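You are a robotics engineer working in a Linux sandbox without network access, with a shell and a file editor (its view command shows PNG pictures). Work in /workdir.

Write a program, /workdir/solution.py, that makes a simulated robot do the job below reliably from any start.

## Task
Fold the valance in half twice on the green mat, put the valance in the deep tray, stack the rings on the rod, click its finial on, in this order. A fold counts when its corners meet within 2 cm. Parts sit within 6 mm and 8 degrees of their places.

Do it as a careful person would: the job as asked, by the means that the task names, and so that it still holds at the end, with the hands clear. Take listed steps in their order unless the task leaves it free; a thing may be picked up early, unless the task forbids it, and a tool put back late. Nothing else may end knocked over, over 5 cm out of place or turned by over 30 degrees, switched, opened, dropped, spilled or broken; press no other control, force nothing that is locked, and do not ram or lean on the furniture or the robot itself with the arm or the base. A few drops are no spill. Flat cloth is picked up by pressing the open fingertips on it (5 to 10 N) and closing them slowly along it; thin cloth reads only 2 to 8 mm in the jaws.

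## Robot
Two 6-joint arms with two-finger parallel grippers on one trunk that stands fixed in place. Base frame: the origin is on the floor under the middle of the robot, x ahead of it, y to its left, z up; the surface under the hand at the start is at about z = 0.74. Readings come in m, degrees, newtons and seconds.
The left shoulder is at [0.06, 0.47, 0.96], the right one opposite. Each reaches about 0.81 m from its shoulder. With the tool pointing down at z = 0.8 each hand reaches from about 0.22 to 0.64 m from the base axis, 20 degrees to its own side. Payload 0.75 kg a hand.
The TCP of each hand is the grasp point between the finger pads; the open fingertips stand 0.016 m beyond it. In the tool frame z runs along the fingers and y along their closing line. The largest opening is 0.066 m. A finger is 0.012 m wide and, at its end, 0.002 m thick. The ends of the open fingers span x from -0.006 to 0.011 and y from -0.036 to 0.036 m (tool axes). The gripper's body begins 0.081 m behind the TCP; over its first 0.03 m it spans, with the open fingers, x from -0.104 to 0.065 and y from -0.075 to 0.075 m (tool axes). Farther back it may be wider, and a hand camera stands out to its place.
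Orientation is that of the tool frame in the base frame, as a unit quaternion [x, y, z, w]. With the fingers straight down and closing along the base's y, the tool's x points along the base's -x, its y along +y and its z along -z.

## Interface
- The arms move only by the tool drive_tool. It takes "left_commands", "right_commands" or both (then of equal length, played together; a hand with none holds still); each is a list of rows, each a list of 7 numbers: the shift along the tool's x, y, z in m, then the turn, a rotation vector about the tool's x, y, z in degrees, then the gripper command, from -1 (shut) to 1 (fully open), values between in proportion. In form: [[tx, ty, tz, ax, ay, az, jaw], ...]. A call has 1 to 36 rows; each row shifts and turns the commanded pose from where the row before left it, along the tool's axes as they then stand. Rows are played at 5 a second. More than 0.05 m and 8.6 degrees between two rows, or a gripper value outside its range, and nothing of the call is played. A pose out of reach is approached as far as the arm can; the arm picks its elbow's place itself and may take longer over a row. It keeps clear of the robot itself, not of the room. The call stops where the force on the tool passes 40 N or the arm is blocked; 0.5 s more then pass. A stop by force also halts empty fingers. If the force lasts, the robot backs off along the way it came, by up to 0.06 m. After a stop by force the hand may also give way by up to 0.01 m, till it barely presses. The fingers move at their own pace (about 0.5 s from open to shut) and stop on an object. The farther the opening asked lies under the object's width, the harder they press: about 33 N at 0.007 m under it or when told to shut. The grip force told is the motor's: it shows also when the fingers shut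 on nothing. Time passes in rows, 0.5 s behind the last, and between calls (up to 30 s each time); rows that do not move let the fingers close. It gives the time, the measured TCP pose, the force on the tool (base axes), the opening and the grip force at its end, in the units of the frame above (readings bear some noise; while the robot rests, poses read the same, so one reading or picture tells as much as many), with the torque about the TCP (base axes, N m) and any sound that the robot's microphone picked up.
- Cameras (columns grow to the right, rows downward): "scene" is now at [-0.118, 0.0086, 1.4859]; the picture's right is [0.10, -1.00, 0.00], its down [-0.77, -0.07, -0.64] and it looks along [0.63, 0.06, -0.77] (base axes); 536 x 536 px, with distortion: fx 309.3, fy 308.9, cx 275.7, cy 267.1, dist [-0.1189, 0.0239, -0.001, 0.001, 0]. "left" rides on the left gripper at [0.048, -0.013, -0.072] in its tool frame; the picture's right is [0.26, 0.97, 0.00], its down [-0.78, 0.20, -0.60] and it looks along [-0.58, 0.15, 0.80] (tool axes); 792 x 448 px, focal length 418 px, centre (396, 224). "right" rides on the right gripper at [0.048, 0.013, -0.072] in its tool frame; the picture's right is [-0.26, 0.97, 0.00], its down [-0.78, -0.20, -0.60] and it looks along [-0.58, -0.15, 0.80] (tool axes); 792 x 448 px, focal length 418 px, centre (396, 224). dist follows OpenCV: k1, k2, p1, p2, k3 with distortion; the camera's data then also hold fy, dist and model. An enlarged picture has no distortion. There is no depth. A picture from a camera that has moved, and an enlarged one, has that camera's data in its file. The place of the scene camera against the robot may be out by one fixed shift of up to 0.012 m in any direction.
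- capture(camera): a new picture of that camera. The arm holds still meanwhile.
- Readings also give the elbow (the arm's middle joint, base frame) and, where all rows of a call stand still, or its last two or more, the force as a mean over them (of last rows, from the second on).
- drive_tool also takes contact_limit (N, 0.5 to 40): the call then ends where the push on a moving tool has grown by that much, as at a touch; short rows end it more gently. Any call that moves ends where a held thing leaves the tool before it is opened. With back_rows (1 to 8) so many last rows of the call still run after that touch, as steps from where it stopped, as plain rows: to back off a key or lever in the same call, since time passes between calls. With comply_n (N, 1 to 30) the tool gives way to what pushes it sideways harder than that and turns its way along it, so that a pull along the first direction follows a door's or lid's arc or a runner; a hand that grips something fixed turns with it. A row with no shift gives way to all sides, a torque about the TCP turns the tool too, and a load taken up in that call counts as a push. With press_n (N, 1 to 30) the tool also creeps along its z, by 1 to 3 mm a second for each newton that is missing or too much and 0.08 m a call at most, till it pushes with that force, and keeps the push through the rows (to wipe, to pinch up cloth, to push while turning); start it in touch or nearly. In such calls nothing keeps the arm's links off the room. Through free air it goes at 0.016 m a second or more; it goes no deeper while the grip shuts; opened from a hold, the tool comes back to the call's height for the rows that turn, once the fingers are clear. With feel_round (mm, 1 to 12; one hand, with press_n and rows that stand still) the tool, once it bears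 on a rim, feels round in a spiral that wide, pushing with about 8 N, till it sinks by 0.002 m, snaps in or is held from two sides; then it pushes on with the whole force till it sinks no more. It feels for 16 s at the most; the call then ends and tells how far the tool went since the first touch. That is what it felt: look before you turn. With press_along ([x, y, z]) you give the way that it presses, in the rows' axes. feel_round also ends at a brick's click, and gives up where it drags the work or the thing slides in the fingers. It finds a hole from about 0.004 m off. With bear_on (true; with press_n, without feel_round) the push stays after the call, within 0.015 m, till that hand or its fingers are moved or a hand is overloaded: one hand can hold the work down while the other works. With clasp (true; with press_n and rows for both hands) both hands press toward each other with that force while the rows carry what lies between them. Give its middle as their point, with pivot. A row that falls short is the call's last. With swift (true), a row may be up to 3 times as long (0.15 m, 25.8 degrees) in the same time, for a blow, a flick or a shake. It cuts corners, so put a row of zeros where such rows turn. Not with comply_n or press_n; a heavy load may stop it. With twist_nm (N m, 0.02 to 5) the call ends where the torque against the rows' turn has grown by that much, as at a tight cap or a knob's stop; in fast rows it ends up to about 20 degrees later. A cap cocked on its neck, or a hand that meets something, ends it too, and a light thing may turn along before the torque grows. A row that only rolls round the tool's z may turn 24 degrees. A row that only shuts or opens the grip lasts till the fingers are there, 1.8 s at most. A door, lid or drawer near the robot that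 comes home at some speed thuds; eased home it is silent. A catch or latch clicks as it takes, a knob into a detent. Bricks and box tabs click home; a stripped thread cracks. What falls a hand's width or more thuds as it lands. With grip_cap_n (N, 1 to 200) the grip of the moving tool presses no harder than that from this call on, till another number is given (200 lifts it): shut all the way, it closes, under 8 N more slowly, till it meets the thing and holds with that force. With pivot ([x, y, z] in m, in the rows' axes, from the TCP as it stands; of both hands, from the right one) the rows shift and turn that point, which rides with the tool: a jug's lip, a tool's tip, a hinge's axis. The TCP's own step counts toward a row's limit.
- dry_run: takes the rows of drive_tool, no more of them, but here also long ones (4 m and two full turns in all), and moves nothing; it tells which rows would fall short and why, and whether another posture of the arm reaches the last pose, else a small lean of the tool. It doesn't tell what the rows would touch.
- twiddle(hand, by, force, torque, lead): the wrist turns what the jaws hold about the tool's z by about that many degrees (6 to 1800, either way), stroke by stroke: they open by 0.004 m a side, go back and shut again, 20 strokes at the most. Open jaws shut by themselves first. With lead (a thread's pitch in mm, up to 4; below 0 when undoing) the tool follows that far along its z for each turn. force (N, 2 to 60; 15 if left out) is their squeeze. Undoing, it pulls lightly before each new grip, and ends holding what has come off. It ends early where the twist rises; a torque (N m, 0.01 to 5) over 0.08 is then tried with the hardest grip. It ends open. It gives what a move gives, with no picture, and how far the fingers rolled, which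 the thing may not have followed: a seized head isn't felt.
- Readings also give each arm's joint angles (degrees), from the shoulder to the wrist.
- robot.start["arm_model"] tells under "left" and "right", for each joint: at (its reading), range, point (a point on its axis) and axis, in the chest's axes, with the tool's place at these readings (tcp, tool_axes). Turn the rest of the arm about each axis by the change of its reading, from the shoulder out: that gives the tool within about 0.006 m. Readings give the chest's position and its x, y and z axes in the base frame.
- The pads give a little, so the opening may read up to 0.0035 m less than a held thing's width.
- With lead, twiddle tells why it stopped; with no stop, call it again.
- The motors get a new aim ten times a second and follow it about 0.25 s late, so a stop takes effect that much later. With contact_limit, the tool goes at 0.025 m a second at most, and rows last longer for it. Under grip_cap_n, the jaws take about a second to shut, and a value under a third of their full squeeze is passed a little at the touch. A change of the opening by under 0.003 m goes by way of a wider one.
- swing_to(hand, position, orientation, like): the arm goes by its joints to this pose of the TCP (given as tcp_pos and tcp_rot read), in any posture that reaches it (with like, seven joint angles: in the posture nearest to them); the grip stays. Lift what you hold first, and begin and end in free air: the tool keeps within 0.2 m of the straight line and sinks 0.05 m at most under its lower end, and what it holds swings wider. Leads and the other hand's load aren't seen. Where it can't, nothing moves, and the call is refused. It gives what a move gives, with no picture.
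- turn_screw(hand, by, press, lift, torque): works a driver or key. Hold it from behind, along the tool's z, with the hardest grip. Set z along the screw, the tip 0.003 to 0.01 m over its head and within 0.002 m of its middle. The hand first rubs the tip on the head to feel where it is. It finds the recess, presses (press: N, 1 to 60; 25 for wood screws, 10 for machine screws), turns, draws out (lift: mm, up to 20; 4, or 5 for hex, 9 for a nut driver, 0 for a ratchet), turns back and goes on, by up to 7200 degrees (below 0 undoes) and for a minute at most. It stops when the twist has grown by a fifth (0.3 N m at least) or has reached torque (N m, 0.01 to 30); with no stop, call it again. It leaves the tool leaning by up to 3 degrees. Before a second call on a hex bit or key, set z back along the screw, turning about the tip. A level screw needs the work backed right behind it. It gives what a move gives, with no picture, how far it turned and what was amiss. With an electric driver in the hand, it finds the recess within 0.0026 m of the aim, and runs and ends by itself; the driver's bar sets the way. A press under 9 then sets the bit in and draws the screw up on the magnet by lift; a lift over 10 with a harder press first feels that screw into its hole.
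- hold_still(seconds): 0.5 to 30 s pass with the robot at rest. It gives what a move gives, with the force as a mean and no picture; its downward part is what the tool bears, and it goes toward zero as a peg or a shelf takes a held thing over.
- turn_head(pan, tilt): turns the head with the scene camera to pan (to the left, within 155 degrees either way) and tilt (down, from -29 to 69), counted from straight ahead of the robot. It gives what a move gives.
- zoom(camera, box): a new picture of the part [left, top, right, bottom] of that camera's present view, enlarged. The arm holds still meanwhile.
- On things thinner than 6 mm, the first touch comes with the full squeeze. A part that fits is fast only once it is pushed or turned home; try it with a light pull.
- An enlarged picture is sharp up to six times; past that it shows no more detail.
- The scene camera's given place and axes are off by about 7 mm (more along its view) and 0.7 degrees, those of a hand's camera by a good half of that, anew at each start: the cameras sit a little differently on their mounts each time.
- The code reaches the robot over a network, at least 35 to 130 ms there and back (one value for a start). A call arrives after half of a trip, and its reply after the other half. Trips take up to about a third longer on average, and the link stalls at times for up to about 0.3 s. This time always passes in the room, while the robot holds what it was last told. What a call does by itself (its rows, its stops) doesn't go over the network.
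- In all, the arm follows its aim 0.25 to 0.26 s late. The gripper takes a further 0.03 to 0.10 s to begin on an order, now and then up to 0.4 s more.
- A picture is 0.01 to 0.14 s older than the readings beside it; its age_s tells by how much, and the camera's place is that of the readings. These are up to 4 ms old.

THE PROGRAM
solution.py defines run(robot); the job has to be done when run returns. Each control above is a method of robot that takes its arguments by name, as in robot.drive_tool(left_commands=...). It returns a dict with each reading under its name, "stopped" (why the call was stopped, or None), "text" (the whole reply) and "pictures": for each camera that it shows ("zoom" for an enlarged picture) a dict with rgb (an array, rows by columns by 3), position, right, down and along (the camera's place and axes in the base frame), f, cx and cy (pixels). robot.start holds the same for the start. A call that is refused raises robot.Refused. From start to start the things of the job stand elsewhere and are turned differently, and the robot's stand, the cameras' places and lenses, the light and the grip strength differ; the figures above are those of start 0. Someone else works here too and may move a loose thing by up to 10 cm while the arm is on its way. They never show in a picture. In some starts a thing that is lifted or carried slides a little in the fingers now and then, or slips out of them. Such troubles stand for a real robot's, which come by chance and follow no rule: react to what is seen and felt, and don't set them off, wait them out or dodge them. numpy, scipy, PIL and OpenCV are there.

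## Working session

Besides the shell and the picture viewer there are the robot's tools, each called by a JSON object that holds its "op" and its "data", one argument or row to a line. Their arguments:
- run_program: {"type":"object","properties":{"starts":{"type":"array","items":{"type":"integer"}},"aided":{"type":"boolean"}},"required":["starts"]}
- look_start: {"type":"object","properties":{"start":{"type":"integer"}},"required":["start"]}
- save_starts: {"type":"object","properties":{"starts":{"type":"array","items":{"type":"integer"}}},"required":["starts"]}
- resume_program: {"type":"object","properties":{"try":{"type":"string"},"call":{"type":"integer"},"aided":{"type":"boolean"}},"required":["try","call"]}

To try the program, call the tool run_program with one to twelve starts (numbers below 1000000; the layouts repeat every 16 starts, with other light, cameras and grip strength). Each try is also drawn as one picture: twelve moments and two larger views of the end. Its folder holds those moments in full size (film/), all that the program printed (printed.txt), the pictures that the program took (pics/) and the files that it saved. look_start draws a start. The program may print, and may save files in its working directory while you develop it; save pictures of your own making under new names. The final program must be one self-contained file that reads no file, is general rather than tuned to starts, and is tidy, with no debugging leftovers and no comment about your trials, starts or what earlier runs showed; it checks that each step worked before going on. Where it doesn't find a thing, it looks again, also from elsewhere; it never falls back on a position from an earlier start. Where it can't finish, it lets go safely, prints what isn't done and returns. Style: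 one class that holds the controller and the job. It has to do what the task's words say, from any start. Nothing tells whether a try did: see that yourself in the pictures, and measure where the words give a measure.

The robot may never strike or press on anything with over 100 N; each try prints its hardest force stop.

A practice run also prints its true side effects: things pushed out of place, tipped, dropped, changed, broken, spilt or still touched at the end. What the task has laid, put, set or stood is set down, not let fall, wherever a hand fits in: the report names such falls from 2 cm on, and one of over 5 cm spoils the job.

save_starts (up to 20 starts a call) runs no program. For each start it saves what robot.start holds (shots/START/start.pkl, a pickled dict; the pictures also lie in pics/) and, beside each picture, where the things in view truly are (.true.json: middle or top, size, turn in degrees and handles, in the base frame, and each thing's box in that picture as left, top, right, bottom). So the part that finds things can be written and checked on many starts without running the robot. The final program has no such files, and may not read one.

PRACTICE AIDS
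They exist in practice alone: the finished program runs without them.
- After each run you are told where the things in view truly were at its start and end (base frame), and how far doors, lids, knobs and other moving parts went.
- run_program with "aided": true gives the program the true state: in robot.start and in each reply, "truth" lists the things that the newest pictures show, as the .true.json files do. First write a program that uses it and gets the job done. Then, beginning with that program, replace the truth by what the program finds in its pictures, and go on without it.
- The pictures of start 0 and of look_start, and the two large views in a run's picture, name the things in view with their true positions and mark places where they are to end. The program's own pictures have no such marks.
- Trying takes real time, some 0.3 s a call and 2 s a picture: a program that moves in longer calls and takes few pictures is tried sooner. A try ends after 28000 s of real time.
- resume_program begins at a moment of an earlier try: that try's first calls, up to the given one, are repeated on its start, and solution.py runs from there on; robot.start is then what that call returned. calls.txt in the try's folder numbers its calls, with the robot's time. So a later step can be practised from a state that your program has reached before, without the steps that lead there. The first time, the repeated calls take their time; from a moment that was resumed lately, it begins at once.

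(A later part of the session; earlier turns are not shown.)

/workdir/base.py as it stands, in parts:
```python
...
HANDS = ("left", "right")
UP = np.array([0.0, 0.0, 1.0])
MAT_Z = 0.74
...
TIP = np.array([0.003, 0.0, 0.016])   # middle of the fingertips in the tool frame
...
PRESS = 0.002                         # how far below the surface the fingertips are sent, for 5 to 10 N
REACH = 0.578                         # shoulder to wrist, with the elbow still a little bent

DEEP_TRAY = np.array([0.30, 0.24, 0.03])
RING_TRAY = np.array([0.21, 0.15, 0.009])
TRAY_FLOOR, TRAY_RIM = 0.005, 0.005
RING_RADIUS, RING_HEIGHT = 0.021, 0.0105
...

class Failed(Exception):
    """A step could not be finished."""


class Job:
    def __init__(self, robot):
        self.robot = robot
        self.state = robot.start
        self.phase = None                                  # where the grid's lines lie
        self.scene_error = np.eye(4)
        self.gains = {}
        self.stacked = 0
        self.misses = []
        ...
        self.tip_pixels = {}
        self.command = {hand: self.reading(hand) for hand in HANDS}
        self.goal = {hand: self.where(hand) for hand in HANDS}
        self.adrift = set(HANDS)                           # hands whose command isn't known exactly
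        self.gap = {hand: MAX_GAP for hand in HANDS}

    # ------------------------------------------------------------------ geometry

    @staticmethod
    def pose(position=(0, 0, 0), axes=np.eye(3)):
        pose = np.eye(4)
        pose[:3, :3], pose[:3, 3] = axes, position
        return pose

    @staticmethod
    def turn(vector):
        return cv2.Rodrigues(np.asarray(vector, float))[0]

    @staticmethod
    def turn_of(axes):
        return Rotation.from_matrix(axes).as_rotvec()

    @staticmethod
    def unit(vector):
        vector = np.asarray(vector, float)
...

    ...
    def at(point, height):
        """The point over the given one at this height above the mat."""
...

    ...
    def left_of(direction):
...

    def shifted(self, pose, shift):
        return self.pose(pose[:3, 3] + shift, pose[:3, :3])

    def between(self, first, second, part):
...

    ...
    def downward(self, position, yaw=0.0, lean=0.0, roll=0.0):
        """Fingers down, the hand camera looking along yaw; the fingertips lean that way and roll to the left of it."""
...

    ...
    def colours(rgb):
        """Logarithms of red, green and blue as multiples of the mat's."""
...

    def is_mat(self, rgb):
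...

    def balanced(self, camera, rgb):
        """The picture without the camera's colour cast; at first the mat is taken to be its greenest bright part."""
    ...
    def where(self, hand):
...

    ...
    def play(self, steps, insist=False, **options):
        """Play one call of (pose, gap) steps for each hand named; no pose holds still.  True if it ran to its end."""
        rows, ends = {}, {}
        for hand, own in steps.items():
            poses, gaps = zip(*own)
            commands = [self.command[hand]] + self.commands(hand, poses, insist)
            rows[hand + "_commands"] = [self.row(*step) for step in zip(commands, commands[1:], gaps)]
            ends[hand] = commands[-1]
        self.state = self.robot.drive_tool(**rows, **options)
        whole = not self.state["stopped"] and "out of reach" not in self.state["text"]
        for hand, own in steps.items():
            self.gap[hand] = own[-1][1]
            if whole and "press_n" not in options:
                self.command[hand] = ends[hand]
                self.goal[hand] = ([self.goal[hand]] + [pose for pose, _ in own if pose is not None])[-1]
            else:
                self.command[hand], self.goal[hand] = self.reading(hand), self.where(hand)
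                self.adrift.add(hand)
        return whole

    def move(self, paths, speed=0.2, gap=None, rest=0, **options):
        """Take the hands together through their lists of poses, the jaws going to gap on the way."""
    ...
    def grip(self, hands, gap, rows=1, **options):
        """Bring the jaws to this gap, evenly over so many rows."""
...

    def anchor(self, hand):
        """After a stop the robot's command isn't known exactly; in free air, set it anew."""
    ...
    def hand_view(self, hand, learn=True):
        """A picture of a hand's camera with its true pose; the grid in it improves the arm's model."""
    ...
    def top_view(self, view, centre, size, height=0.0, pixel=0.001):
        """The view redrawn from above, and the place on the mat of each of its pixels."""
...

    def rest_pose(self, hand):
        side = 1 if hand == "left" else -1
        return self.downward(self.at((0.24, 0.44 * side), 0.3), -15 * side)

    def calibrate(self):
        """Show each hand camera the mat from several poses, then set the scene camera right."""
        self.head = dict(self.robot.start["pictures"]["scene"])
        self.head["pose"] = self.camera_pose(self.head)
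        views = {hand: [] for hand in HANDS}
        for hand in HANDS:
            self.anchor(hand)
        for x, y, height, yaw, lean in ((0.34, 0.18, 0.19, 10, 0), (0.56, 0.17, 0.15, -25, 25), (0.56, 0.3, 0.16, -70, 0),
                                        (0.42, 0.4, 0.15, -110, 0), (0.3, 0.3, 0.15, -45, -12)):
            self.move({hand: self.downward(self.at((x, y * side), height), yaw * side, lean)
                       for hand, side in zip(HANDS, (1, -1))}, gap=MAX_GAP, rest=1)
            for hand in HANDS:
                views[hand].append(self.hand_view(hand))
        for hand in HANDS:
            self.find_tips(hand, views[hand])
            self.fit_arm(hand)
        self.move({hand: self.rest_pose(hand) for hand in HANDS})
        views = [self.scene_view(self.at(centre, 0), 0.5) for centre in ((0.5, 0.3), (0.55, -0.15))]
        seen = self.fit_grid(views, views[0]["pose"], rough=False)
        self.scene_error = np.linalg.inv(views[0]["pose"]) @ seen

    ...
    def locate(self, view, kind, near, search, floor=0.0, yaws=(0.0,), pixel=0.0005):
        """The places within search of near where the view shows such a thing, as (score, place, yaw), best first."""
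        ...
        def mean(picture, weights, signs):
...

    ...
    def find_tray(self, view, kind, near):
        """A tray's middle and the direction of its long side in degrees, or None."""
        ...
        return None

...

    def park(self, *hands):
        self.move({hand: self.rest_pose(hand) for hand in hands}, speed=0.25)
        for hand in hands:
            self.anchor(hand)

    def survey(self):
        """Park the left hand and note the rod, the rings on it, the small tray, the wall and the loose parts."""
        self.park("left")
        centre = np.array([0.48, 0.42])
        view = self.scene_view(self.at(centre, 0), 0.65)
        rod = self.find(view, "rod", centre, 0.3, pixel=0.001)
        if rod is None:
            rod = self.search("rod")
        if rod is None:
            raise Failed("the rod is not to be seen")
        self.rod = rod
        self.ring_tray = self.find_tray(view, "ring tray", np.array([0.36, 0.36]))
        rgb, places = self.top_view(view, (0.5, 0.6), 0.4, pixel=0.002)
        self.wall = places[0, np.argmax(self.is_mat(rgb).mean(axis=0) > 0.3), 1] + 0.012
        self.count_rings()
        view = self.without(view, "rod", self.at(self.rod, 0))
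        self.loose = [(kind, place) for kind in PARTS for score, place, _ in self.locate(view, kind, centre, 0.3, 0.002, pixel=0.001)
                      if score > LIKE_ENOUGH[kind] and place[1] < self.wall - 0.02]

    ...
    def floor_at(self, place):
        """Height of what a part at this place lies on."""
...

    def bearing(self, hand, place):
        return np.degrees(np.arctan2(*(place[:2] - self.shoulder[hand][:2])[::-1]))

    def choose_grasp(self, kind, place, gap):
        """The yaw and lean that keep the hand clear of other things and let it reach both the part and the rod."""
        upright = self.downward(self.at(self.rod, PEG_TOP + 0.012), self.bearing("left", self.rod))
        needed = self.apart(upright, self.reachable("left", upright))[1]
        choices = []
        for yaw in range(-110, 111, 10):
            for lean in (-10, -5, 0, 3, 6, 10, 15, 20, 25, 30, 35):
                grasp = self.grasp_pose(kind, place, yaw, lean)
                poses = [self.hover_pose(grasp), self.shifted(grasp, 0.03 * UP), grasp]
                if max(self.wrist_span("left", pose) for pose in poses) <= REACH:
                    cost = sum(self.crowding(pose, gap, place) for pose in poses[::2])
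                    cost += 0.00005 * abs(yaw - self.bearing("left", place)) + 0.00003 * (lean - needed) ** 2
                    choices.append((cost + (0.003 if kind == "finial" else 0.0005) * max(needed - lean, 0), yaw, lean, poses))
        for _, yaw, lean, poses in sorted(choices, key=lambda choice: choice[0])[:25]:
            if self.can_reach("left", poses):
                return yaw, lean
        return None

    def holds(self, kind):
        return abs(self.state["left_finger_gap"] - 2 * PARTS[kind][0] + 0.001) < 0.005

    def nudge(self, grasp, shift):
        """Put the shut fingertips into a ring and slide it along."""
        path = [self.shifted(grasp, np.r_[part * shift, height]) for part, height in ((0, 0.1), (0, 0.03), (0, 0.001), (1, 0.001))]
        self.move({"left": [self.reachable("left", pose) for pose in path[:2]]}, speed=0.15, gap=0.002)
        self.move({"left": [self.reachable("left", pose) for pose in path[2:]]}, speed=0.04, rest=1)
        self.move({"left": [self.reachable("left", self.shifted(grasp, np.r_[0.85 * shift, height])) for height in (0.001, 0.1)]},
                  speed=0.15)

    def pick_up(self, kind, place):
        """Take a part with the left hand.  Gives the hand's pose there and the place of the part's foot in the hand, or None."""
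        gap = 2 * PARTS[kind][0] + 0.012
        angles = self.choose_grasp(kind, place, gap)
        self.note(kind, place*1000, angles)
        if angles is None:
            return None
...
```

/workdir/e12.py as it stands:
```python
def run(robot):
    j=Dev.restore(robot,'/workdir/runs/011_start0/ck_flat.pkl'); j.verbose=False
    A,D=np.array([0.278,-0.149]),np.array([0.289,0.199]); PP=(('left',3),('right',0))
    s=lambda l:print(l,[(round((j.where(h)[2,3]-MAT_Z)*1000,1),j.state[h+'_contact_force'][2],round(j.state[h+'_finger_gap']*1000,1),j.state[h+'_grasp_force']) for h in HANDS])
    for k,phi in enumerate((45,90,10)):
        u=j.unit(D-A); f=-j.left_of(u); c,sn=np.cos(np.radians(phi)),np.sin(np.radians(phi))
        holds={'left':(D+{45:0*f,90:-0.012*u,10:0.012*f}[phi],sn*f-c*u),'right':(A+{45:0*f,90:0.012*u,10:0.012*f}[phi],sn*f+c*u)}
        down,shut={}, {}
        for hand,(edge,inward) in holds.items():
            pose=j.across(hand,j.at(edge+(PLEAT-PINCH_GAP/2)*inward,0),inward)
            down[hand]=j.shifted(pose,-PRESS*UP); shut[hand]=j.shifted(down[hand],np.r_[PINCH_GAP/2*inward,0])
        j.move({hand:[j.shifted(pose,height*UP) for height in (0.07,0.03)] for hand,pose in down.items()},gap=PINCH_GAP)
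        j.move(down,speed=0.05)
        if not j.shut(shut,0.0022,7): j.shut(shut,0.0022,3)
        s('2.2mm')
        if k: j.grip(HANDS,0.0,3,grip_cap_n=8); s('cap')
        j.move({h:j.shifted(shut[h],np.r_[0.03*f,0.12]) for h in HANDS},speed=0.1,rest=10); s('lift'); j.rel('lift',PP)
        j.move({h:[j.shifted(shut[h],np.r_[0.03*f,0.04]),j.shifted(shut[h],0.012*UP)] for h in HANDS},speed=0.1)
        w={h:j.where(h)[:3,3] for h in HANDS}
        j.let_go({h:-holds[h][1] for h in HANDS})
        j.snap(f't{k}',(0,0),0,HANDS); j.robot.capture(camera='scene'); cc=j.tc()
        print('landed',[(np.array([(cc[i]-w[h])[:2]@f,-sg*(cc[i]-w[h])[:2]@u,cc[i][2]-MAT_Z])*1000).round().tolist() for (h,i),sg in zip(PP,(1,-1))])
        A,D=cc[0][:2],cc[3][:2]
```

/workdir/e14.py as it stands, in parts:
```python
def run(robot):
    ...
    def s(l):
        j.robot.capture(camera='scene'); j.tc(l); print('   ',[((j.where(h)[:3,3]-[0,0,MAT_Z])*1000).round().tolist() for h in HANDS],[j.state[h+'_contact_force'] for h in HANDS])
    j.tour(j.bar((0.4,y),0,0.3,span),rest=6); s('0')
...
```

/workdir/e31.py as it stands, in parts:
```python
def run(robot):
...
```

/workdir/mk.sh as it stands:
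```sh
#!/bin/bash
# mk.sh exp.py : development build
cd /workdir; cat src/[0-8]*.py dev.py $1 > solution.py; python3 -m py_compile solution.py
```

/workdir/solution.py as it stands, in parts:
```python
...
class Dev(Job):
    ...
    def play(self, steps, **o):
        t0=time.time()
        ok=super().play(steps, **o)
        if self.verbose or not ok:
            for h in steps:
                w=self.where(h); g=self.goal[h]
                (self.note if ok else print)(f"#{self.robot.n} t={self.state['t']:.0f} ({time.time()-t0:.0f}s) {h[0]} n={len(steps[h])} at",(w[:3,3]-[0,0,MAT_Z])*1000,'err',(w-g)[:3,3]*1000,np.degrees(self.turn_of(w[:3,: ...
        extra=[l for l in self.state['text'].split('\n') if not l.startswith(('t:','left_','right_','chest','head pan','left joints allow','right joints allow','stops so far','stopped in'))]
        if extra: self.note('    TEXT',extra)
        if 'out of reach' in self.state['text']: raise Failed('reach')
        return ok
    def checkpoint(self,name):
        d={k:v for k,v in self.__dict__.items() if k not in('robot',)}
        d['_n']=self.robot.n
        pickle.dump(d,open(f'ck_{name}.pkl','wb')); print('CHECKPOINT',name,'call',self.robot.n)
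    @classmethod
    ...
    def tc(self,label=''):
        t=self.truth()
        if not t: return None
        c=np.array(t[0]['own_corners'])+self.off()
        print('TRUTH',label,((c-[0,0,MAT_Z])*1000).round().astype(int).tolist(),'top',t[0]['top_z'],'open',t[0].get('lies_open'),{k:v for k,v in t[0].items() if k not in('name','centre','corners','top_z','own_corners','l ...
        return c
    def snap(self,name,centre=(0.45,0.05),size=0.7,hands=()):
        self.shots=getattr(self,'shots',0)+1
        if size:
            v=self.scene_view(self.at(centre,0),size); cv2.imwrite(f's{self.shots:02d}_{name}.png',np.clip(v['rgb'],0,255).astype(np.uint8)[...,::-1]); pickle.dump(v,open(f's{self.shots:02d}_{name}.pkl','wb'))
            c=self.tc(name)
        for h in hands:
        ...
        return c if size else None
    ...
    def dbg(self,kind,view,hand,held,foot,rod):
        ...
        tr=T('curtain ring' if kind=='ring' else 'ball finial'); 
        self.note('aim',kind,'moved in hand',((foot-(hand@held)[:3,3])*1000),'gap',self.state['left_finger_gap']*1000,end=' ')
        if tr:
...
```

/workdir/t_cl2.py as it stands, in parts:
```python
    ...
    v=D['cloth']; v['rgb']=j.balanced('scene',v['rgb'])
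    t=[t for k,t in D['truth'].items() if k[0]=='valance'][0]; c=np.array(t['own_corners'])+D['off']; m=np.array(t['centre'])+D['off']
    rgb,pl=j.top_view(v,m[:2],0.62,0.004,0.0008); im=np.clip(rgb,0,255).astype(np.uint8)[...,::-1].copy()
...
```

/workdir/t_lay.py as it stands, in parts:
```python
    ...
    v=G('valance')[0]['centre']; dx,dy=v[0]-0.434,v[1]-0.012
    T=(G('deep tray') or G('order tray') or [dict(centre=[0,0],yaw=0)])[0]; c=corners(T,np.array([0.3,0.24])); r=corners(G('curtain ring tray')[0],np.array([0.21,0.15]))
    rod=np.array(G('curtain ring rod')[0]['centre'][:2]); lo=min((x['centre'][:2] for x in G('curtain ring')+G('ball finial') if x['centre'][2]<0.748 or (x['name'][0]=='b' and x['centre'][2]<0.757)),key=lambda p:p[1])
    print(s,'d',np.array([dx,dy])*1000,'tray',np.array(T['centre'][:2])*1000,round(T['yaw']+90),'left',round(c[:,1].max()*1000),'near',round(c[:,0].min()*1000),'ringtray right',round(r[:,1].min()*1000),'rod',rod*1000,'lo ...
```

```bash
cd /workdir; cat > src/55_find.py <<'E'

    # ------------------------------------------------------------------ finding the valance

    @staticmethod
    def disc(radius):
        return cv2.getStructuringElement(cv2.MORPH_ELLIPSE, (2 * int(radius) + 1,) * 2)

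    def cloth_mask(self, rgb):
        """The valance in a top view: blue checks and the pale ones next to them."""
        red, green, blue = np.exp(self.colours(rgb))
        checks = ndimage.binary_opening((blue > 1.22 * red) & (blue > 1.22 * green), iterations=2)
        mask = (green ** 2 < 0.8 * red * blue) & (blue > 0.68 * red) & ((blue > 0.7) | (blue > 1.3 * red))
        mask &= ndimage.distance_transform_edt(~checks) < 24
        labels, count = ndimage.label(ndimage.binary_opening(ndimage.binary_fill_holes(mask)))
        if not count or checks.sum() < 300:
            return None
        return labels == 1 + np.argmax(ndimage.sum(checks, labels, np.arange(count) + 1))

    def see_cloth(self, centre, size, height=0.003):
        """The valance's outline, counterclockwise; if it isn't wholly within size of centre, look wider."""
        for centre, size in ((centre, size), ((0.5, 0.0), 1.1)):
            rgb, places = self.top_view(self.scene_view(self.at(centre, 0), size), centre, size, height)
            mask = self.cloth_mask(rgb)
            if mask is not None and not (mask[[0, -1]].any() or mask[:, [0, -1]].any()):
                break
        if mask is None:
            raise Failed("the valance is not in view")
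        contour = max(cv2.findContours(mask.astype(np.uint8), cv2.RETR_EXTERNAL, cv2.CHAIN_APPROX_NONE)[0], key=len)
        return places[contour[:, 0, 1], contour[:, 0, 0]]

    def extreme(self, outline, direction):
        """The tip of an outline in this direction."""
        score = outline @ self.unit(direction)
        return outline[score > score.max() - 0.0015].mean(axis=0) + 0.001 * self.unit(direction)

    def corners(self, outline):
        """Near right, far right, far left and near left corner of an outline that is roughly a rectangle."""
        ahead = self.heading((cv2.minAreaRect(np.float32(outline))[2] + 45) % 90 - 45)
        return np.array([self.extreme(outline, x * ahead + y * self.left_of(ahead))
                         for x, y in ((-1, -1), (1, -1), (1, 1), (-1, 1))])

    def misfit(self, outline, size):
        """By how much the outline's sides differ at most from those of a rectangle of this size, and the part of its area."""
        corners = self.corners(outline)
        sides = np.linalg.norm(np.roll(corners, -1, axis=0) - corners, axis=1)
        return np.abs(sides - np.tile(size, 2)).max(), cv2.contourArea(np.float32(outline)) / np.prod(size)

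    def along(self, outline, corner, way, distance):
        """The point at this distance from a corner along the outline, counterclockwise or not, and the way inward there."""
        line = np.roll(outline, -np.linalg.norm(outline - corner, axis=1).argmin(), axis=0)
        line = np.roll(line[::-1], 1, axis=0) if way < 0 else line
        line = ndimage.gaussian_filter1d(line[:len(line) // 2], 8, axis=0, mode="nearest")
        line[0] = corner
        lengths = np.r_[0, np.cumsum(np.linalg.norm(np.diff(line, axis=0), axis=1))]
        before, point, after = np.transpose([np.interp(distance + np.array([-0.03, 0, 0.03]), lengths, part) for part in line.T])
        return point, way * self.left_of(self.unit(after - before))

    def flap_holds(self, outline):
        """Where to pinch both ends of a short edge whose one corner is folded over, as (point, closing direction), or None."""
        hull = cv2.convexHull(np.float32(outline))[:, 0].astype(float)
        spans = np.linalg.norm(hull[:, None] - hull, axis=2)
        free, opposite = sorted(hull[list(np.unravel_index(spans.argmax(), spans.shape))], key=lambda end: end[1])
        beside = self.left_of(opposite - free)
        crease_end, other_crease = self.extreme(outline, -beside), self.extreme(outline, beside)
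        crease_start = self.extreme(outline, self.left_of(free - crease_end))
        short, long = RUMPLED * VALANCE[::-1] - np.linalg.norm([crease_start - free, crease_end - opposite], axis=1)
        crease = np.linalg.norm(crease_end - crease_start)
        if min(short, long) < 0.08 or abs(np.hypot(short, long) - crease) > 0.04:
            return None
        way, foot = self.unit(crease_end - crease_start), (crease ** 2 + short ** 2 - long ** 2) / (2 * crease)
        tip = crease_start + foot * way + np.sqrt(short ** 2 - foot ** 2) * self.left_of(way)
        holds = {}
        for hand, corner, ends, (inset, margin) in (("left", tip, (crease_end, crease_start), (0.032, 0.023)),
                                                    ("right", free, (other_crease, crease_start), (0.024, 0.028))):
            lengthwise, crosswise = (self.unit(end - corner) for end in ends)
            holds[hand] = (corner + inset * lengthwise + margin * crosswise, lengthwise)
        return holds
E
cat > src/60_cloth.py <<'E'

    # ------------------------------------------------------------------ handling cloth

    def across(self, hand, point, closing, height):
        """A pose at the point whose fingers close along this direction, leaning outward as needed."""
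        ahead = self.left_of(closing)
        ahead = ahead * np.sign(ahead @ (point - self.shoulder[hand][:2]))
        pose = self.downward(self.at(point, height), self.yaw_of(ahead))
        return self.reachable(hand, pose, -pose[:3, 1])

    def has_cloth(self, hand):
        return self.state[hand + "_finger_gap"] > 0.0008

    def come_down(self, poses, gap):
        """Bring the open hands down on these poses from above."""
        self.travel({hand: self.reachable(hand, self.shifted(pose, 0.1 * UP)) for hand, pose in poses.items()}, gap)
        self.move({hand: self.reachable(hand, self.shifted(pose, 0.03 * UP)) for hand, pose in poses.items()}, grip_cap_n=200)
        self.move(poses, speed=0.05)

    def rise(self, hands, height=0.1):
        self.move({hand: self.reachable(hand, self.pose(self.at(self.goal[hand][:3, 3], height), self.goal[hand][:3, :3]))
                   for hand in hands}, speed=0.12)
        for hand in hands:
            self.anchor(hand)

    def pinch(self, poses, gap=0.04):
        """Pleat up the cloth between the fingers at each hand's pose; a hand that gets none tries again, pressing harder."""
        for _ in range(3):
            self.come_down(poses, gap)
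            if not self.grip(poses, 0.003, 6):
                self.grip(poses, 0.003, 2)
            self.grip(poses, 0.0, 3, grip_cap_n=8)
            self.st('pinched',poses)
            poses = {hand: self.shifted(pose, -0.0015 * UP) for hand, pose in poses.items() if not self.has_cloth(hand)}
            if not poses:
                return
            self.rise(poses, 0.05)
        raise Slipped

    def scoop(self, holds, reach=0.024, tilt=np.radians(16)):
        """Slide one finger under a folded edge while the other comes over it; holds are (edge, way inward, yaw)."""
        def pose(hand, gap):
            edge, inward, yaw = holds[hand]
            axes = self.turn(tilt * np.cross(np.r_[inward, 0], UP)) @ self.downward(UP, yaw)[:3, :3]
            closing = axes[:, 1] * np.sign(axes[:2, 1] @ inward)
            lower = self.at(edge + (reach - 0.005 - gap * np.cos(tilt)) * inward, 0.002 * np.sin(tilt))
            lean = closing * np.sign(np.cross(lower - self.shoulder[hand], UP) @ closing)
            return self.reachable(hand, self.pose(lower + gap / 2 * closing, axes), lean)

        gaps = np.linspace(reach / np.cos(tilt), 0.006, 8)
        self.come_down({hand: pose(hand, gaps[0]) for hand in holds}, gaps[0])
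        if not self.play({hand: [(pose(hand, gap), gap) for gap in gaps[1:]] for hand in holds}):
            self.play({hand: [(pose(hand, gaps[-1]), gaps[-1])] * 2 for hand in holds})
        self.grip(holds, 0.0, 3, grip_cap_n=12)
        self.st('scooped')
        if not all(map(self.has_cloth, holds)):
            raise Slipped

    def take_hold(self, slack=0.0):
        """Note how the two hands hold the cloth, to carry it as on a bar.  Gives the bar's middle and direction."""
        left, right = (self.goal[hand][:2, 3] for hand in HANDS)
        heading = self.yaw_of(left - right) - 90
        self.span = np.linalg.norm(left - right) - slack
        self.hold = {hand: self.turn(-np.radians(heading) * UP) @ self.goal[hand][:3, :3] for hand in HANDS}
        return (left + right) / 2, heading

    def bar(self, heading, stations):
        """The hands' paths that take the bar, square to the heading, through (x, y, height) stations."""
        paths = {}
        for hand, side in zip(HANDS, (1, -1)):
            axes = self.turn(np.radians(heading) * UP) @ self.hold[hand]
            offset = side * self.span / 2 * self.left_of(self.heading(heading))
            paths[hand] = [self.reachable(hand, self.pose(self.at(offset + (x, y), height), axes)) for x, y, height in stations]
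        return paths

    def carry(self, heading, stations, speed=0.12, rest=0):
        if not self.move(self.bar(heading, stations), speed, rest=rest) or not all(map(self.has_cloth, HANDS)):
            raise Slipped
        for hand in HANDS:
            self.anchor(hand)

    def lay(self, heading, start, path, gap, sweep, speed=0.1):
        """Hang the cloth, lay it down along a path of (distance from start, height), and sweep the open fingers out of it."""
        stations = [(*(start + distance * self.heading(heading)), height) for distance, height in path + sweep]
        self.carry(heading, stations[:1], rest=4)
        self.snap('hang',start+0.2*self.heading(heading),0.8)
        self.carry(heading, stations[1:len(path)], speed)
        self.grip(HANDS, gap, 2)
        self.move(self.bar(heading, stations[len(path):]), speed=0.1)
        self.park(*HANDS)

    # ------------------------------------------------------------------ the valance

    def see_tray(self):
        """The deep tray's middle and the direction of its long side."""
        for centre, size in (((0.43, -0.28), 0.6), ((0.5, -0.2), 1.1)):
            tray = self.find_tray(self.scene_view(self.at(centre, 0), size), "deep tray", np.array(centre))
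            if tray is not None:
                return tray
        raise Failed("the deep tray is not to be seen")

    def choose_lane(self):
        """Where to fold: where both hands reach, left of the deep tray and beyond the mat's near edge."""
        centre, yaw = self.see_tray()
        left = centre[1] + np.abs(self.heading(yaw)[::-1]) @ DEEP_TRAY[:2] / 2
        self.lane = max(0.035, left + VALANCE[1] / 2 + 0.025)
        rgb, places = self.top_view(self.scene_view(self.at((0.3, 0), 0), 0.5), (0.3, 0), 0.4, pixel=0.002)
        self.near = max(0.25, places[self.is_mat(rgb).mean(axis=1) > 0.3, 0, 0].min(initial=0.3) + 0.018)
        self.note('lane',self.lane,self.near)

    def open_out(self):
        """Hang the valance by the ends of a short edge and lay it down flat, till it lies so.  Gives its outline."""
        for _ in range(6):
            outline = self.see_cloth((0.5, self.lane), 0.7)
            misfit, area = self.misfit(outline, VALANCE)
            self.note('flat?',misfit,area)
            if misfit < 0.045 and area > 0.9:
                return outline
            holds = self.flap_holds(outline)
            self.note(holds and [h[0]*1000 for h in holds.values()])
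            if holds is None:
                raise Failed('no flap')
            self.pinch({"left": self.across("left", *holds["left"], 0.002), "right": self.across("right", *holds["right"], -PRESS)}, 0.036)
            self.rise(HANDS, 0.08)
            self.take_hold()
            self.hold = {hand: self.downward(UP, yaw)[:3, :3] for hand, yaw in zip(HANDS, (-90, 90))}
            self.span = VALANCE[1] - 0.085
            self.carry(-30, [(0.4, self.lane, 0.25)], 0.2)
            self.span = VALANCE[1] - 0.072
            self.carry(0, [(0.3, self.lane, 0.48)], 0.2)
            self.span = VALANCE[1] - 0.062
            self.lay(0, np.array([0.275, self.lane]), [(-0.06, 0.5), (-0.04, 0.46), (0.055, 0.385), (0.275, 0.17), (0.385, 0.06), (0.425, 0.02)],
                     0.024, [(0.43, 0.07), (0.33, 0.15)], 0.15)
        raise Failed("the valance could not be opened out")

    def fold_first(self, outline):
        """Lift the valance by the middles of its long edges, so that it hangs double, and lay it down so."""
        corners = self.corners(outline)
        edges = {hand: self.along(outline, corners[index], way, VALANCE[0] / 2)
                 for hand, index, way in (("left", 3, -1), ("right", 0, 1))}
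        self.pinch({hand: self.across(hand, point + 0.016 * inward, self.left_of(inward), -PRESS)
                    for hand, (point, inward) in edges.items()})
        middle, _ = self.take_hold(-0.004)
        self.carry(0, [(middle[0] - 0.015, self.lane, 0.1)], 0.15)
        self.carry(0, [(middle[0] - 0.065, self.lane, 0.27)], 0.15)
        self.lay(0, np.array([self.near, self.lane]), [(-0.025, 0.25), (-0.01, 0.225), (0.1, 0.14), (0.2, 0.045), (0.23, 0.012)],
                 0.024, [(0.265, 0.02), (0.265, 0.1)], 0.12)

    def fold_second(self, outline):
        """Lift the double valance by the middles of its crease and of its lower layer's free edge, and lay it to the left."""
        corners = self.corners(outline)
        near, far = (self.along(outline, corners[start], 1, np.linalg.norm(corners[start] - corners[end]) / 2)[0]
                     for start, end in ((3, 0), (1, 2)))
        ahead = self.unit(far - near)

        def over(distance, height):
            return self.downward(self.at(near + distance * ahead, height), self.yaw_of(-ahead))

        self.come_down({"right": over(0.03, 0.001)}, 0.04)
        self.move({"right": over(0.062, 0.001)}, speed=0.03)
        self.move({"right": over(0.062, 0.025)}, speed=0.1)
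        self.pinch({"left": self.across("left", far - 0.018 * ahead, self.left_of(ahead), -PRESS), "right": over(0.015, -PRESS)})
        middle, heading = self.take_hold(-0.002)
        self.carry(heading, [(*middle, 0.1)])
        self.carry(-90, [(*middle, 0.2)])
        self.lay(-90, np.array([middle[0], self.lane + 0.157]), [(-0.018, 0.185), (-0.006, 0.16), (0.072, 0.1), (0.132, 0.045), (0.162, 0.014)],
                 0.028, [(0.192, 0.025), (0.192, 0.1)])

    def slide_tray(self, start, end):
        """Grip the deep tray's left wall and slide the tray from one (middle, yaw) to another."""
        def wall(tray, height):
            point = tray[0] + (DEEP_TRAY[1] - TRAY_RIM) / 2 * self.left_of(self.heading(tray[1]))
            return self.downward(self.at(point, height), tray[1], 10)

        self.travel({"right": self.reachable("right", wall(start, 0.1))}, 0.02)
        self.move({"right": [wall(start, height) for height in (0.05, 0.019)]}, speed=0.08)
        self.grip(["right"], 0.0, 3, grip_cap_n=200)
        self.st('wall',['right'])
        self.move({"right": wall(end, 0.019)}, speed=0.1, rest=2)
        self.grip(["right"], 0.018, 2)
        self.rise(["right"])
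        self.park("right")

    def into_tray(self, outline):
        corners = self.corners(outline)
        crease = (corners[0] + corners[1]) / 2
        home = self.see_tray()
        self.slide_tray(home, (crease - (0, 0.035 + DEEP_TRAY[1] / 2), 0))
        tray = self.see_tray()
        self.note('tray',home,tray)
        inward = self.left_of(self.unit(corners[1] - corners[0]))
        length = np.linalg.norm(corners[1] - corners[0])
        holds = {}
        for hand, distance, way in (("left", 0.02, 1), ("right", length - 0.022, -1)):
            holds[hand] = (self.along(outline, corners[0], 1, distance)[0], inward, self.yaw_of(way * self.left_of(inward)))
        self.scoop(holds)
        middle, heading = self.take_hold()
        self.hold = {hand: self.downward(UP, yaw)[:3, :3] for hand, yaw in zip(HANDS, (90, -90))}
        self.carry(90, [(middle[0], middle[1] + 0.01, 0.08)])
        self.carry(90, [(middle[0], middle[1] + 0.07, 0.18), (middle[0], middle[1] + 0.05, 0.23), (tray[0][0], tray[0][1] + 0.1, 0.23)])
        self.lay(90, tray[0], [(0.1, 0.2), (0.088, 0.175), (0.02, 0.11), (-0.04, 0.055), (-0.07, 0.021)], 0.024, [(-0.085, 0.04), (-0.085, 0.1)])
        self.see_cloth(tray[0], 0.4, 0.008)
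        self.slide_tray(self.see_tray(), home)
E
python3 - <<'E'
import re
p='/workdir/src/00_head.py'; s=open(p).read()
a=s.index('PLEAT ='); b=s.index('PRESS =')
s=s[:a]+s[b:]
s=s.replace('\n\nDEEP_TRAY =','\nVALANCE = np.array([0.477, 0.347])\nRUMPLED = 0.96                        # part of its length that a rumpled edge spans\nDEEP_TRAY =')
s=s.replace('class Job:','class Slipped(Exception):\n    """The cloth is not, or no longer, in both hands."""\n\n\nclass Job:').replace('\nclass Failed','\n\nclass Failed').replace('\n\n\n\nclass Failed','\n\n\nclass Failed')
open(p,'w').write(s)
p='/workdir/src/10_geom.py'; s=open(p).read()
s=s.replace('''    def shifted(self''','''    @staticmethod
    def heading(yaw):
        return np.array([np.cos(np.radians(yaw)), np.sin(np.radians(yaw))])

    @staticmethod
    def yaw_of(direction):
        return np.degrees(np.arctan2(direction[1], direction[0]))

    def shifted(self''')
open(p,'w').write(s)
p='/workdir/src/70_rings.py'; s=open(p).read()
a=s.index("    def park"); b=s.index("    def survey"); s=s[:a]+s[b:]
a=s.index("    def bearing"); b=s.index("    def choose_grasp"); s=s[:a]+s[b:]
open(p,'w').write(s)
p='/workdir/src/50_look.py'; s=open(p).read()
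a=s.index("    def rest_pose"); b=s.index("    def calibrate"); s=s[:a]+s[b:]
open(p,'w').write(s)
p='/workdir/src/40_move.py'; s=open(p).read()
s+='''
    def bearing(self, hand, place):
        return self.yaw_of(place[:2] - self.shoulder[hand][:2])

    def wrist_span(self, hand, pose):
        return np.linalg.norm(pose[:3, 3] - (self.links[hand][2] + TIP[2]) * pose[:3, 2] - self.shoulder[hand])

    def reachable(self, hand, pose, axis=None):
        """The pose, leaning about a level axis by as much as the arm needs to reach it."""
        if axis is None:
            axis = self.unit(np.cross(pose[:3, 3] - self.shoulder[hand], UP))
        for lean in np.radians(np.arange(0, 65, 1)):
            leaning = self.pose(pose[:3, 3], self.turn(lean * axis) @ pose[:3, :3])
            if self.wrist_span(hand, leaning) <= REACH:
                break
        return leaning

    def travel(self, poses, gap=None):
        """Go through free air to these poses, turning each wrist the way round that its range allows."""
        paths = {}
        for hand, pose in poses.items():
            ends = self.goal[hand], pose
            twists = [(self.yaw_of(-end[:, 0]) - self.bearing(hand, end[:3, 3]) + 180) % 360 - 180 for end in ends]
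            middle = self.between(*ends, 0.5)
            if abs(twists[1] - twists[0]) > 60:
                middle = self.downward(middle[:3, 3], self.bearing(hand, middle[:3, 3]) + np.mean(twists))
            paths[hand] = [self.reachable(hand, middle), pose]
        self.move(paths, speed=0.25, gap=gap)
        for hand in poses:
            self.anchor(hand)

    def rest_pose(self, hand):
        side = 1 if hand == "left" else -1
        return self.downward(self.at((0.24, 0.44 * side), 0.3), -15 * side)

    def park(self, *hands):
        self.travel({hand: self.rest_pose(hand) for hand in hands})
'''
open(p,'w').write(s)
E
cat > dev.py <<'E'

# ---- development harness
import pickle, time, os
np.set_printoptions(precision=1, suppress=True, linewidth=200)
class Spy:
    def __init__(s, r, n=0): s.r=r; s.n=n; s.start=r.start; s.Refused=r.Refused; s.last=r.start
    def __getattr__(s, k):
        f=getattr(s.r,k)
        def g(**kw):
            s.n+=1; s.last=f(**kw); return s.last
        return g
class Dev(Job):
    verbose=False
    def play(self, steps, **o):
        ok=super().play(steps, **o)
        if self.verbose or not ok:
            for h in steps:
                w=self.where(h); g=[p for p,_ in steps[h] if p is not None]; g=g[-1] if g else w
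                self.note(f"{'' if ok else 'STOP '}#{self.robot.n} t={self.state['t']:.0f} {h[0]} n={len(steps[h])} at",(w[:3,3]-[0,0,MAT_Z])*1000,'err',(w-g)[:3,3]*1000,np.degrees(self.turn_of(w[:3,:3]@g[:3,:3].T)),'F',self.state[h+'_contact_force'],f"gap {self.state[h+'_finger_gap']*1000:.1f} {self.state[h+'_grasp_force']}",o or '',self.state['stopped'] or '')
        extra=[l for l in self.state['text'].split('\n') if not l.startswith(('t:','left_','right_','chest','head pan','left joints allow','right joints allow','stops so far','stopped in'))]
        if extra: self.note('    TEXT',extra)
        if 'out of reach' in self.state['text']: print('OUT OF REACH',self.robot.n)
        return ok
    def checkpoint(self,name):
        d={k:v for k,v in self.__dict__.items() if k not in('robot',)}
        d['_n']=self.robot.n
        pickle.dump(d,open(f'ck_{name}.pkl','wb')); self.note('CHECKPOINT',name,'call',self.robot.n,'t',self.state['t'])
    @classmethod
    def restore(cls,robot,path):
        d=pickle.load(open(path,'rb')); j=cls.__new__(cls); j.robot=Spy(robot,d.pop('_n')); j.__dict__.update(d); return j
    def truth(self,name='valance'):
        return [t for t in self.robot.last.get('truth',[]) if t['name']==name]
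    def off(self):
        return np.r_[(self.phase-[0.002,0.0275]+0.025)%0.05-0.025,0]
    def tc(self,label=''):
        t=self.truth()
        if not t: return None
        c=np.array(t[0]['own_corners'])+self.off(); d=lambda a,b:round(np.linalg.norm(c[a]-c[b])*1000)
        self.note('TRUTH',label,((c-[0,0,MAT_Z])*1000).round().astype(int).tolist(),'top',t[0]['top_z'],'open',t[0].get('lies_open'),'gaps',[d(*p) for p in((0,1),(2,3),(0,2),(0,3),(1,2),(1,3))])
        return c
    def keep(self,name,v):
        cv2.imwrite(f's{self.shots:02d}_{name}.png',np.clip(v['rgb'],0,255).astype(np.uint8)[...,::-1]); pickle.dump((v,self.robot.last.get('truth'),self.off()),open(f's{self.shots:02d}_{name}.pkl','wb'))
    def snap(self,name,centre=(0.45,0.05),size=0.7,hands=()):
        self.shots=getattr(self,'shots',0)+1
        if size: self.keep(name,self.scene_view(self.at(centre,0),size)); self.tc(name)
        for h in hands: self.keep(name+'_'+h[0],self.hand_view(h,learn=False))
    def scene_view(self,*a):
        self.lastview=super().scene_view(*a); return self.lastview
    def see_cloth(self,centre,size,height=0.003):
        o=super().see_cloth(centre,size,height); self.shots=getattr(self,'shots',0)+1
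        pickle.dump((self.lastview,self.robot.last.get('truth'),self.off()),open(f's{self.shots:02d}_cloth.pkl','wb'))
        m=(o.min(0)+o.max(0))/2; S=(o.max(0)-o.min(0)).max()+0.06; px=S/500
        rgb,pl=self.top_view(self.lastview,m,S,height,px); im=np.clip(rgb,0,255).astype(np.uint8)[...,::-1].copy()
        P=lambda p:np.int32(np.round((pl[0,0]-p[...,:2])[...,::-1]/px))
        for p in P(o[::6]): im[p[1],p[0]]=(0,255,255)
        c=self.tc('cloth')
        for i,p in enumerate([] if c is None else c): cv2.circle(im,tuple(P(p)),3,[(0,0,255),(255,0,255),(255,128,0),(0,128,255)][i],-1)
        cv2.imwrite(f's{self.shots:02d}_cloth.png',im); self.note('corners',(self.corners(o)*1000).round().tolist())
        return o
    def report(self):
        for h in HANDS:
            e=self.errors[h]; self.note(h,len(self.sightings[h]),h in self.tip_pixels,np.degrees(e[:6]),e[6:9]*1e3,np.degrees(e[9:11]),e[11:13]*1e3,e[13:16]*1e3,np.degrees(e[16:]))
        self.note('phase',self.phase*1000,'scene',self.head['pose'][:3,:3]@self.scene_error[:3,3]*1000,np.degrees(self.turn_of(self.scene_error[:3,:3])))
    def st(self,l,hands=HANDS):
        self.note(l,f"#{self.robot.n} t={self.state['t']:.0f}",[(h[0],((self.where(h)[:3,3]-[0,0,MAT_Z])*1000).round().tolist(),self.state[h+'_contact_force'][2],round(self.state[h+'_finger_gap']*1000,1),self.state[h+'_grasp_force']) for h in hands])
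    def dbg(self,kind,view,hand,held,foot,rod):
        T=lambda n:[np.array(t['centre'])+self.off() for t in self.truth(n)]
        tr=T('curtain ring' if kind=='ring' else 'ball finial'); 
        self.note('aim',kind,'moved in hand',((foot-(hand@held)[:3,3])*1000),'gap',round(self.state['left_finger_gap']*1000,1),end=' ')
        if tr:
            t=max(tr,key=lambda p:p[2]); self.note('err',(foot-t+[0,0,0.005 if kind=='ring' else 0.0155])*1000,'tilt',max(self.truth('curtain ring' if kind=='ring' else 'ball finial'),key=lambda t:t['centre'][2])['tilt'],end=' ')
        if rod is not None and T('curtain ring rod'): self.note('rod err',(rod-T('curtain ring rod')[0][:2])*1000,end=' ')
        self.note('')
    def dbh(self,kind,view,place):
        f=self.locate(view,kind,place,0.02,self.floor_at(place))
        tr=[np.array(t['centre'])+self.off() for t in self.truth('curtain ring' if kind=='ring' else 'ball finial')]
        if f and tr: self.note('hover',kind,round(f[0][0],2),min((f[0][1]-t[:2] for t in tr),key=np.linalg.norm)*1000)
    def note(self,*a,**k):
        print(*a,**k,file=open('log.txt','a'))
E
cat > t_flap.py <<'E'
import pickle,cv2,numpy as np,subprocess
subprocess.run('cat src/[0-8]*.py > base.py',shell=True)
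from base import *
np.set_printoptions(precision=1,suppress=True,linewidth=220)
for s in (1,2,4,5,6,7,10,12,13,15):
    D=pickle.load(open(f'runs/037_start{s}/D.pkl','rb')); j=Job.__new__(Job); j.gains={}; j.stacked=0
    v=D['cloth']; v['rgb']=j.balanced('scene',v['rgb']); j.scene_view=lambda *a:v
    t=[t for k,t in D['truth'].items() if k[0]=='valance'][0]; c=np.array(t['own_corners'])+D['off']
    o=j.see_cloth((0.5,0.04),0.75); h=j.flap_holds(o)
    print(s,(h['left'][0]-c[2][:2])*1000,h['left'][1]*100,(h['right'][0]-c[1][:2])*1000,h['right'][1]*100,j.misfit(o,VALANCE),cv2.contourArea(np.float32(o),True))
E
python3 t_flap.py
```

```text
1 [ 26.4 -31.9] [ 99.2 -12.3] [21.2 30.5] [-23.7  97.2] (np.float64(0.11707720457113768), np.float64(0.6108241356336268)) 0.10110300010594227
2 [ 29.3 -34.5] [ 99.4 -11.2] [20.5 30.2] [-23.3  97.2] (np.float64(0.11551722298561828), np.float64(0.6115944398621512)) 0.10123050009154339
4 [ 26.7 -30.9] [ 99.2 -12.2] [21.6 32. ] [-23.7  97.1] (np.float64(0.11637682676110389), np.float64(0.6091747753521012)) 0.10082999964150442
5 [ 27.6 -32. ] [ 99.3 -11.8] [21.1 32.2] [-23.5  97.2] (np.float64(0.11721613521992541), np.float64(0.6091929064402448)) 0.10083300068108286
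6 [ 25.8 -31.3] [ 99.2 -12.2] [21.3 31.2] [-23.3  97.2] (np.float64(0.11684325042942828), np.float64(0.6104404919340102)) 0.1010394997844254
7 [ 26.2 -30.7] [ 99.3 -11.9] [21.3 32.5] [-23.5  97.2] (np.float64(0.11779332420747202), np.float64(0.6080872927081901)) 0.10065000060176689
10 [ 26.3 -31.1] [ 99.2 -12.5] [20.7 31.8] [-23.3  97.2] (np.float64(0.11583140042509915), np.float64(0.6094617547853352)) 0.10087750019031387
12 [ 26.5 -31.4] [ 99.3 -12. ] [20.9 31.8] [-23.3  97.2] (np.float64(0.11567732576294198), np.float64(0.6090207184659336)) 0.10080450029976286
13 [ 24.4 -29.2] [ 99.2 -12.8] [20.3 32.9] [-23.   97.3] (np.float64(0.11747889278975121), np.float64(0.607878854422641)) 0.1006155001051811
15 [ 26.3 -31.9] [ 99.3 -11.6] [21.1 32.2] [-23.7  97.2] (np.float64(0.1125010360399219), np.float64(0.6064258478817619)) 0.10037499991554133
```

```bash
cd /workdir; python3 - <<'E'
p='/workdir/src/40_move.py'; s=open(p).read()
s=s.replace('''        """The pose, leaning about a level axis by as much as the arm needs to reach it."""
        if axis is None:
            axis = self.unit(np.cross(pose[:3, 3] - self.shoulder[hand], UP))
''','''        """The pose, leaning about a level axis by as much as the arm needs to reach it; near the trunk, only sideways."""
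        if axis is None:
            outward = (pose[:3, 3] - self.shoulder[hand]) * (np.clip(10 * pose[0, 3] - 3, 0, 1), 1, 0)
            axis = self.unit(np.cross(outward, UP))
''')
open(p,'w').write(s)
E
cat > e33.py <<'E'
def run(robot):
    j=Dev(Spy(robot))
    j.calibrate(); j.choose_lane(); j.checkpoint('cal')
    try:
        o=j.open_out(); j.checkpoint('flat'); j.fold_first(o); j.checkpoint('fold1')
        o=j.see_cloth((0.38,j.lane),0.5); j.fold_second(o); j.checkpoint('fold2')
        o=j.see_cloth((0.38,j.lane+0.08),0.4); j.into_tray(o)
        j.see_cloth((0.42,-0.33),0.5,0.008)
    except (Failed,Slipped) as e: print('FAILED',repr(e)); j.snap('failed',hands=HANDS)
E
./mk.sh e33.py
```

```text
(no output)
```

{"op": "run_program", "data": {
  "starts": [0,1,6],
  "aided": true
}}

```text
start 0: the program ran to its end; ended at 185 s after 103 calls; force stops 0; side effects: none; picture: runs/048_start0/film.png
truly, at the start (base frame, m): valance middle [0.434, 0.061, 0.746], its own corners [[0.379, 0.039, 0.742], [0.331, -0.185, 0.745], [0.425, 0.087, 0.754], [0.553, 0.305, 0.742]], 60% lying open; green mat top [0.612, 0.069, 0.74], turned -90.0 degrees; order tray top [0.427, -0.34, 0.745], turned -102.0 degrees; curtain ring rod middle [0.562, 0.37, 0.785], turned -88.0 degrees; curtain ring middle [0.291, 0.534, 0.745], turned 118.0 degrees; curtain ring middle [0.272, 0.398, 0.75], turned 27.0 degrees; curtain ring middle [0.337, 0.41, 0.75], turned -87.0 degrees; curtain ring middle [0.424, 0.552, 0.745], turned 167.0 degrees; curtain ring middle [0.554, 0.462, 0.745], turned -69.0 degrees; ball finial middle [0.478, 0.454, 0.755], turned -60.0 degrees; curtain ring tray middle [0.337, 0.375, 0.744], turned -87.0 degrees;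 deep tray middle [0.427, -0.34, 0.755], turned -102.0 degrees
truly, at the end (base frame, m): valance middle [0.425, -0.34, 0.751], its own corners [[0.329, -0.243, 0.746], [0.319, -0.253, 0.748], [0.322, -0.229, 0.746], [0.332, -0.243, 0.754]], 26% lying open; green mat top [0.612, 0.069, 0.74], turned -90.0 degrees; order tray top [0.423, -0.341, 0.745], turned -102.0 degrees; curtain ring rod middle [0.562, 0.37, 0.785], turned -88.0 degrees; curtain ring middle [0.291, 0.534, 0.745], turned 118.0 degrees; curtain ring middle [0.272, 0.398, 0.75], turned 27.0 degrees; curtain ring middle [0.337, 0.41, 0.75], turned -87.0 degrees; curtain ring middle [0.424, 0.552, 0.745], turned 167.0 degrees; curtain ring middle [0.554, 0.462, 0.745], turned -69.0 degrees; ball finial middle [0.478, 0.454, 0.755], turned -60.0 degrees; curtain ring tray middle [0.337, 0.375, 0.744], turned -87.0 degrees; bobbin case middle [0.35, -0.57, 0.747], turned -90.0 degrees; hem guide middle [0.275, -0.614, 0.748], turned -90.0 degrees; deep tray middle [0.423, -0.341, 0.755], turned -102.0 degrees; wound bobbin middle [0.35, -0.64, 0.746], turned -90.0 degrees; bobbin cover middle [0.445, -0.575, 0.758], turned -90.0 degrees

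start 1: the program ran to its end; ended at 197 s after 106 calls; force stops 0; side effects: none; picture: runs/048_start1/film.png
truly, at the start (base frame, m): valance middle [0.434, 0.012, 0.746], its own corners [[0.379, -0.011, 0.742], [0.331, -0.234, 0.745], [0.425, 0.038, 0.754], [0.553, 0.255, 0.742]], 60% lying open; green mat top [0.612, 0.019, 0.74], turned -90.0 degrees; order tray top [0.424, -0.367, 0.745], turned -87.0 degrees; curtain ring rod middle [0.518, 0.31, 0.785], turned -88.0 degrees; curtain ring middle [0.314, 0.292, 0.75], turned 15.0 degrees; curtain ring middle [0.425, 0.269, 0.75], turned -77.0 degrees; curtain ring middle [0.402, 0.348, 0.75], turned -133.0 degrees; curtain ring middle [0.417, 0.468, 0.745], turned -103.0 degrees; curtain ring middle [0.626, 0.294, 0.745], turned 119.0 degrees; ball finial middle [0.306, 0.545, 0.755], turned 1.0 degrees; curtain ring tray middle [0.35, 0.316, 0.744], turned -91.0 degrees; deep tray middle [0.424, -0.367, 0.755], turned -87.0 degrees
truly, at the end (base frame, m): valance middle [0.423, -0.378, 0.751], its own corners [[0.298, -0.311, 0.746], [0.304, -0.308, 0.747], [0.3, -0.298, 0.746], [0.314, -0.301, 0.753]], 26% lying open; green mat top [0.612, 0.019, 0.74], turned -90.0 degrees; order tray top [0.424, -0.37, 0.745], turned -88.0 degrees; curtain ring rod middle [0.518, 0.31, 0.785], turned -88.0 degrees; curtain ring middle [0.314, 0.292, 0.75], turned 15.0 degrees; curtain ring middle [0.425, 0.269, 0.75], turned -77.0 degrees; curtain ring middle [0.402, 0.348, 0.75], turned -133.0 degrees; curtain ring middle [0.417, 0.468, 0.745], turned -103.0 degrees; curtain ring middle [0.626, 0.294, 0.745], turned 119.0 degrees; ball finial middle [0.306, 0.545, 0.755], turned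 1.0 degrees; curtain ring tray middle [0.35, 0.316, 0.744], turned -91.0 degrees; deep tray middle [0.424, -0.37, 0.755], turned -88.0 degrees; bobbin case middle [0.35, -0.62, 0.747], turned -90.0 degrees; hem guide middle [0.275, -0.664, 0.748], turned -90.0 degrees; bobbin cover middle [0.445, -0.625, 0.758], turned -90.0 degrees; wound bobbin middle [0.35, -0.69, 0.746], turned -90.0 degrees

start 6: the program ran to its end; ended at 37 s after 35 calls; force stops 0; side effects: cafe curtain is still touched; picture: runs/048_start6/film.png
truly, at the start (base frame, m): valance middle [0.483, 0.112, 0.746], its own corners [[0.429, 0.089, 0.742], [0.381, -0.134, 0.745], [0.475, 0.138, 0.754], [0.603, 0.356, 0.742]], 60% lying open; green mat top [0.662, 0.119, 0.74], turned -90.0 degrees; order tray top [0.496, -0.274, 0.745], turned -95.0 degrees; curtain ring rod middle [0.617, 0.416, 0.785], turned -116.0 degrees; curtain ring middle [0.31, 0.45, 0.75], turned -90.0 degrees; curtain ring middle [0.484, 0.541, 0.745], turned -103.0 degrees; curtain ring middle [0.311, 0.38, 0.75], turned -69.0 degrees; curtain ring middle [0.363, 0.548, 0.745], turned -85.0 degrees; curtain ring middle [0.575, 0.513, 0.745], turned 91.0 degrees; ball finial middle [0.436, 0.362, 0.76], turned -115.0 degrees; curtain ring tray middle [0.38, 0.415, 0.744], turned -90.0 degrees; deep tray middle [0.496, -0.274, 0.755], turned -95.0 degrees
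truly, at the end (base frame, m): valance middle [0.221, 0.054, 1.037], its own corners [[0.193, -0.116, 0.797], [0.238, -0.103, 1.241], [0.227, 0.228, 1.23], [0.243, 0.221, 0.801]], 7% lying open; green mat top [0.662, 0.119, 0.74], turned -90.0 degrees; order tray top [0.496, -0.274, 0.745], turned -95.0 degrees; curtain ring rod middle [0.617, 0.416, 0.785], turned -116.0 degrees; curtain ring middle [0.31, 0.45, 0.75], turned -90.0 degrees; curtain ring middle [0.484, 0.541, 0.745], turned -103.0 degrees; curtain ring middle [0.311, 0.38, 0.75], turned -69.0 degrees; curtain ring middle [0.363, 0.548, 0.745], turned -85.0 degrees; curtain ring middle [0.575, 0.513, 0.745], turned 91.0 degrees; ball finial middle [0.436, 0.362, 0.76], turned -115.0 degrees
OUT OF REACH 32
FAILED Slipped()
```

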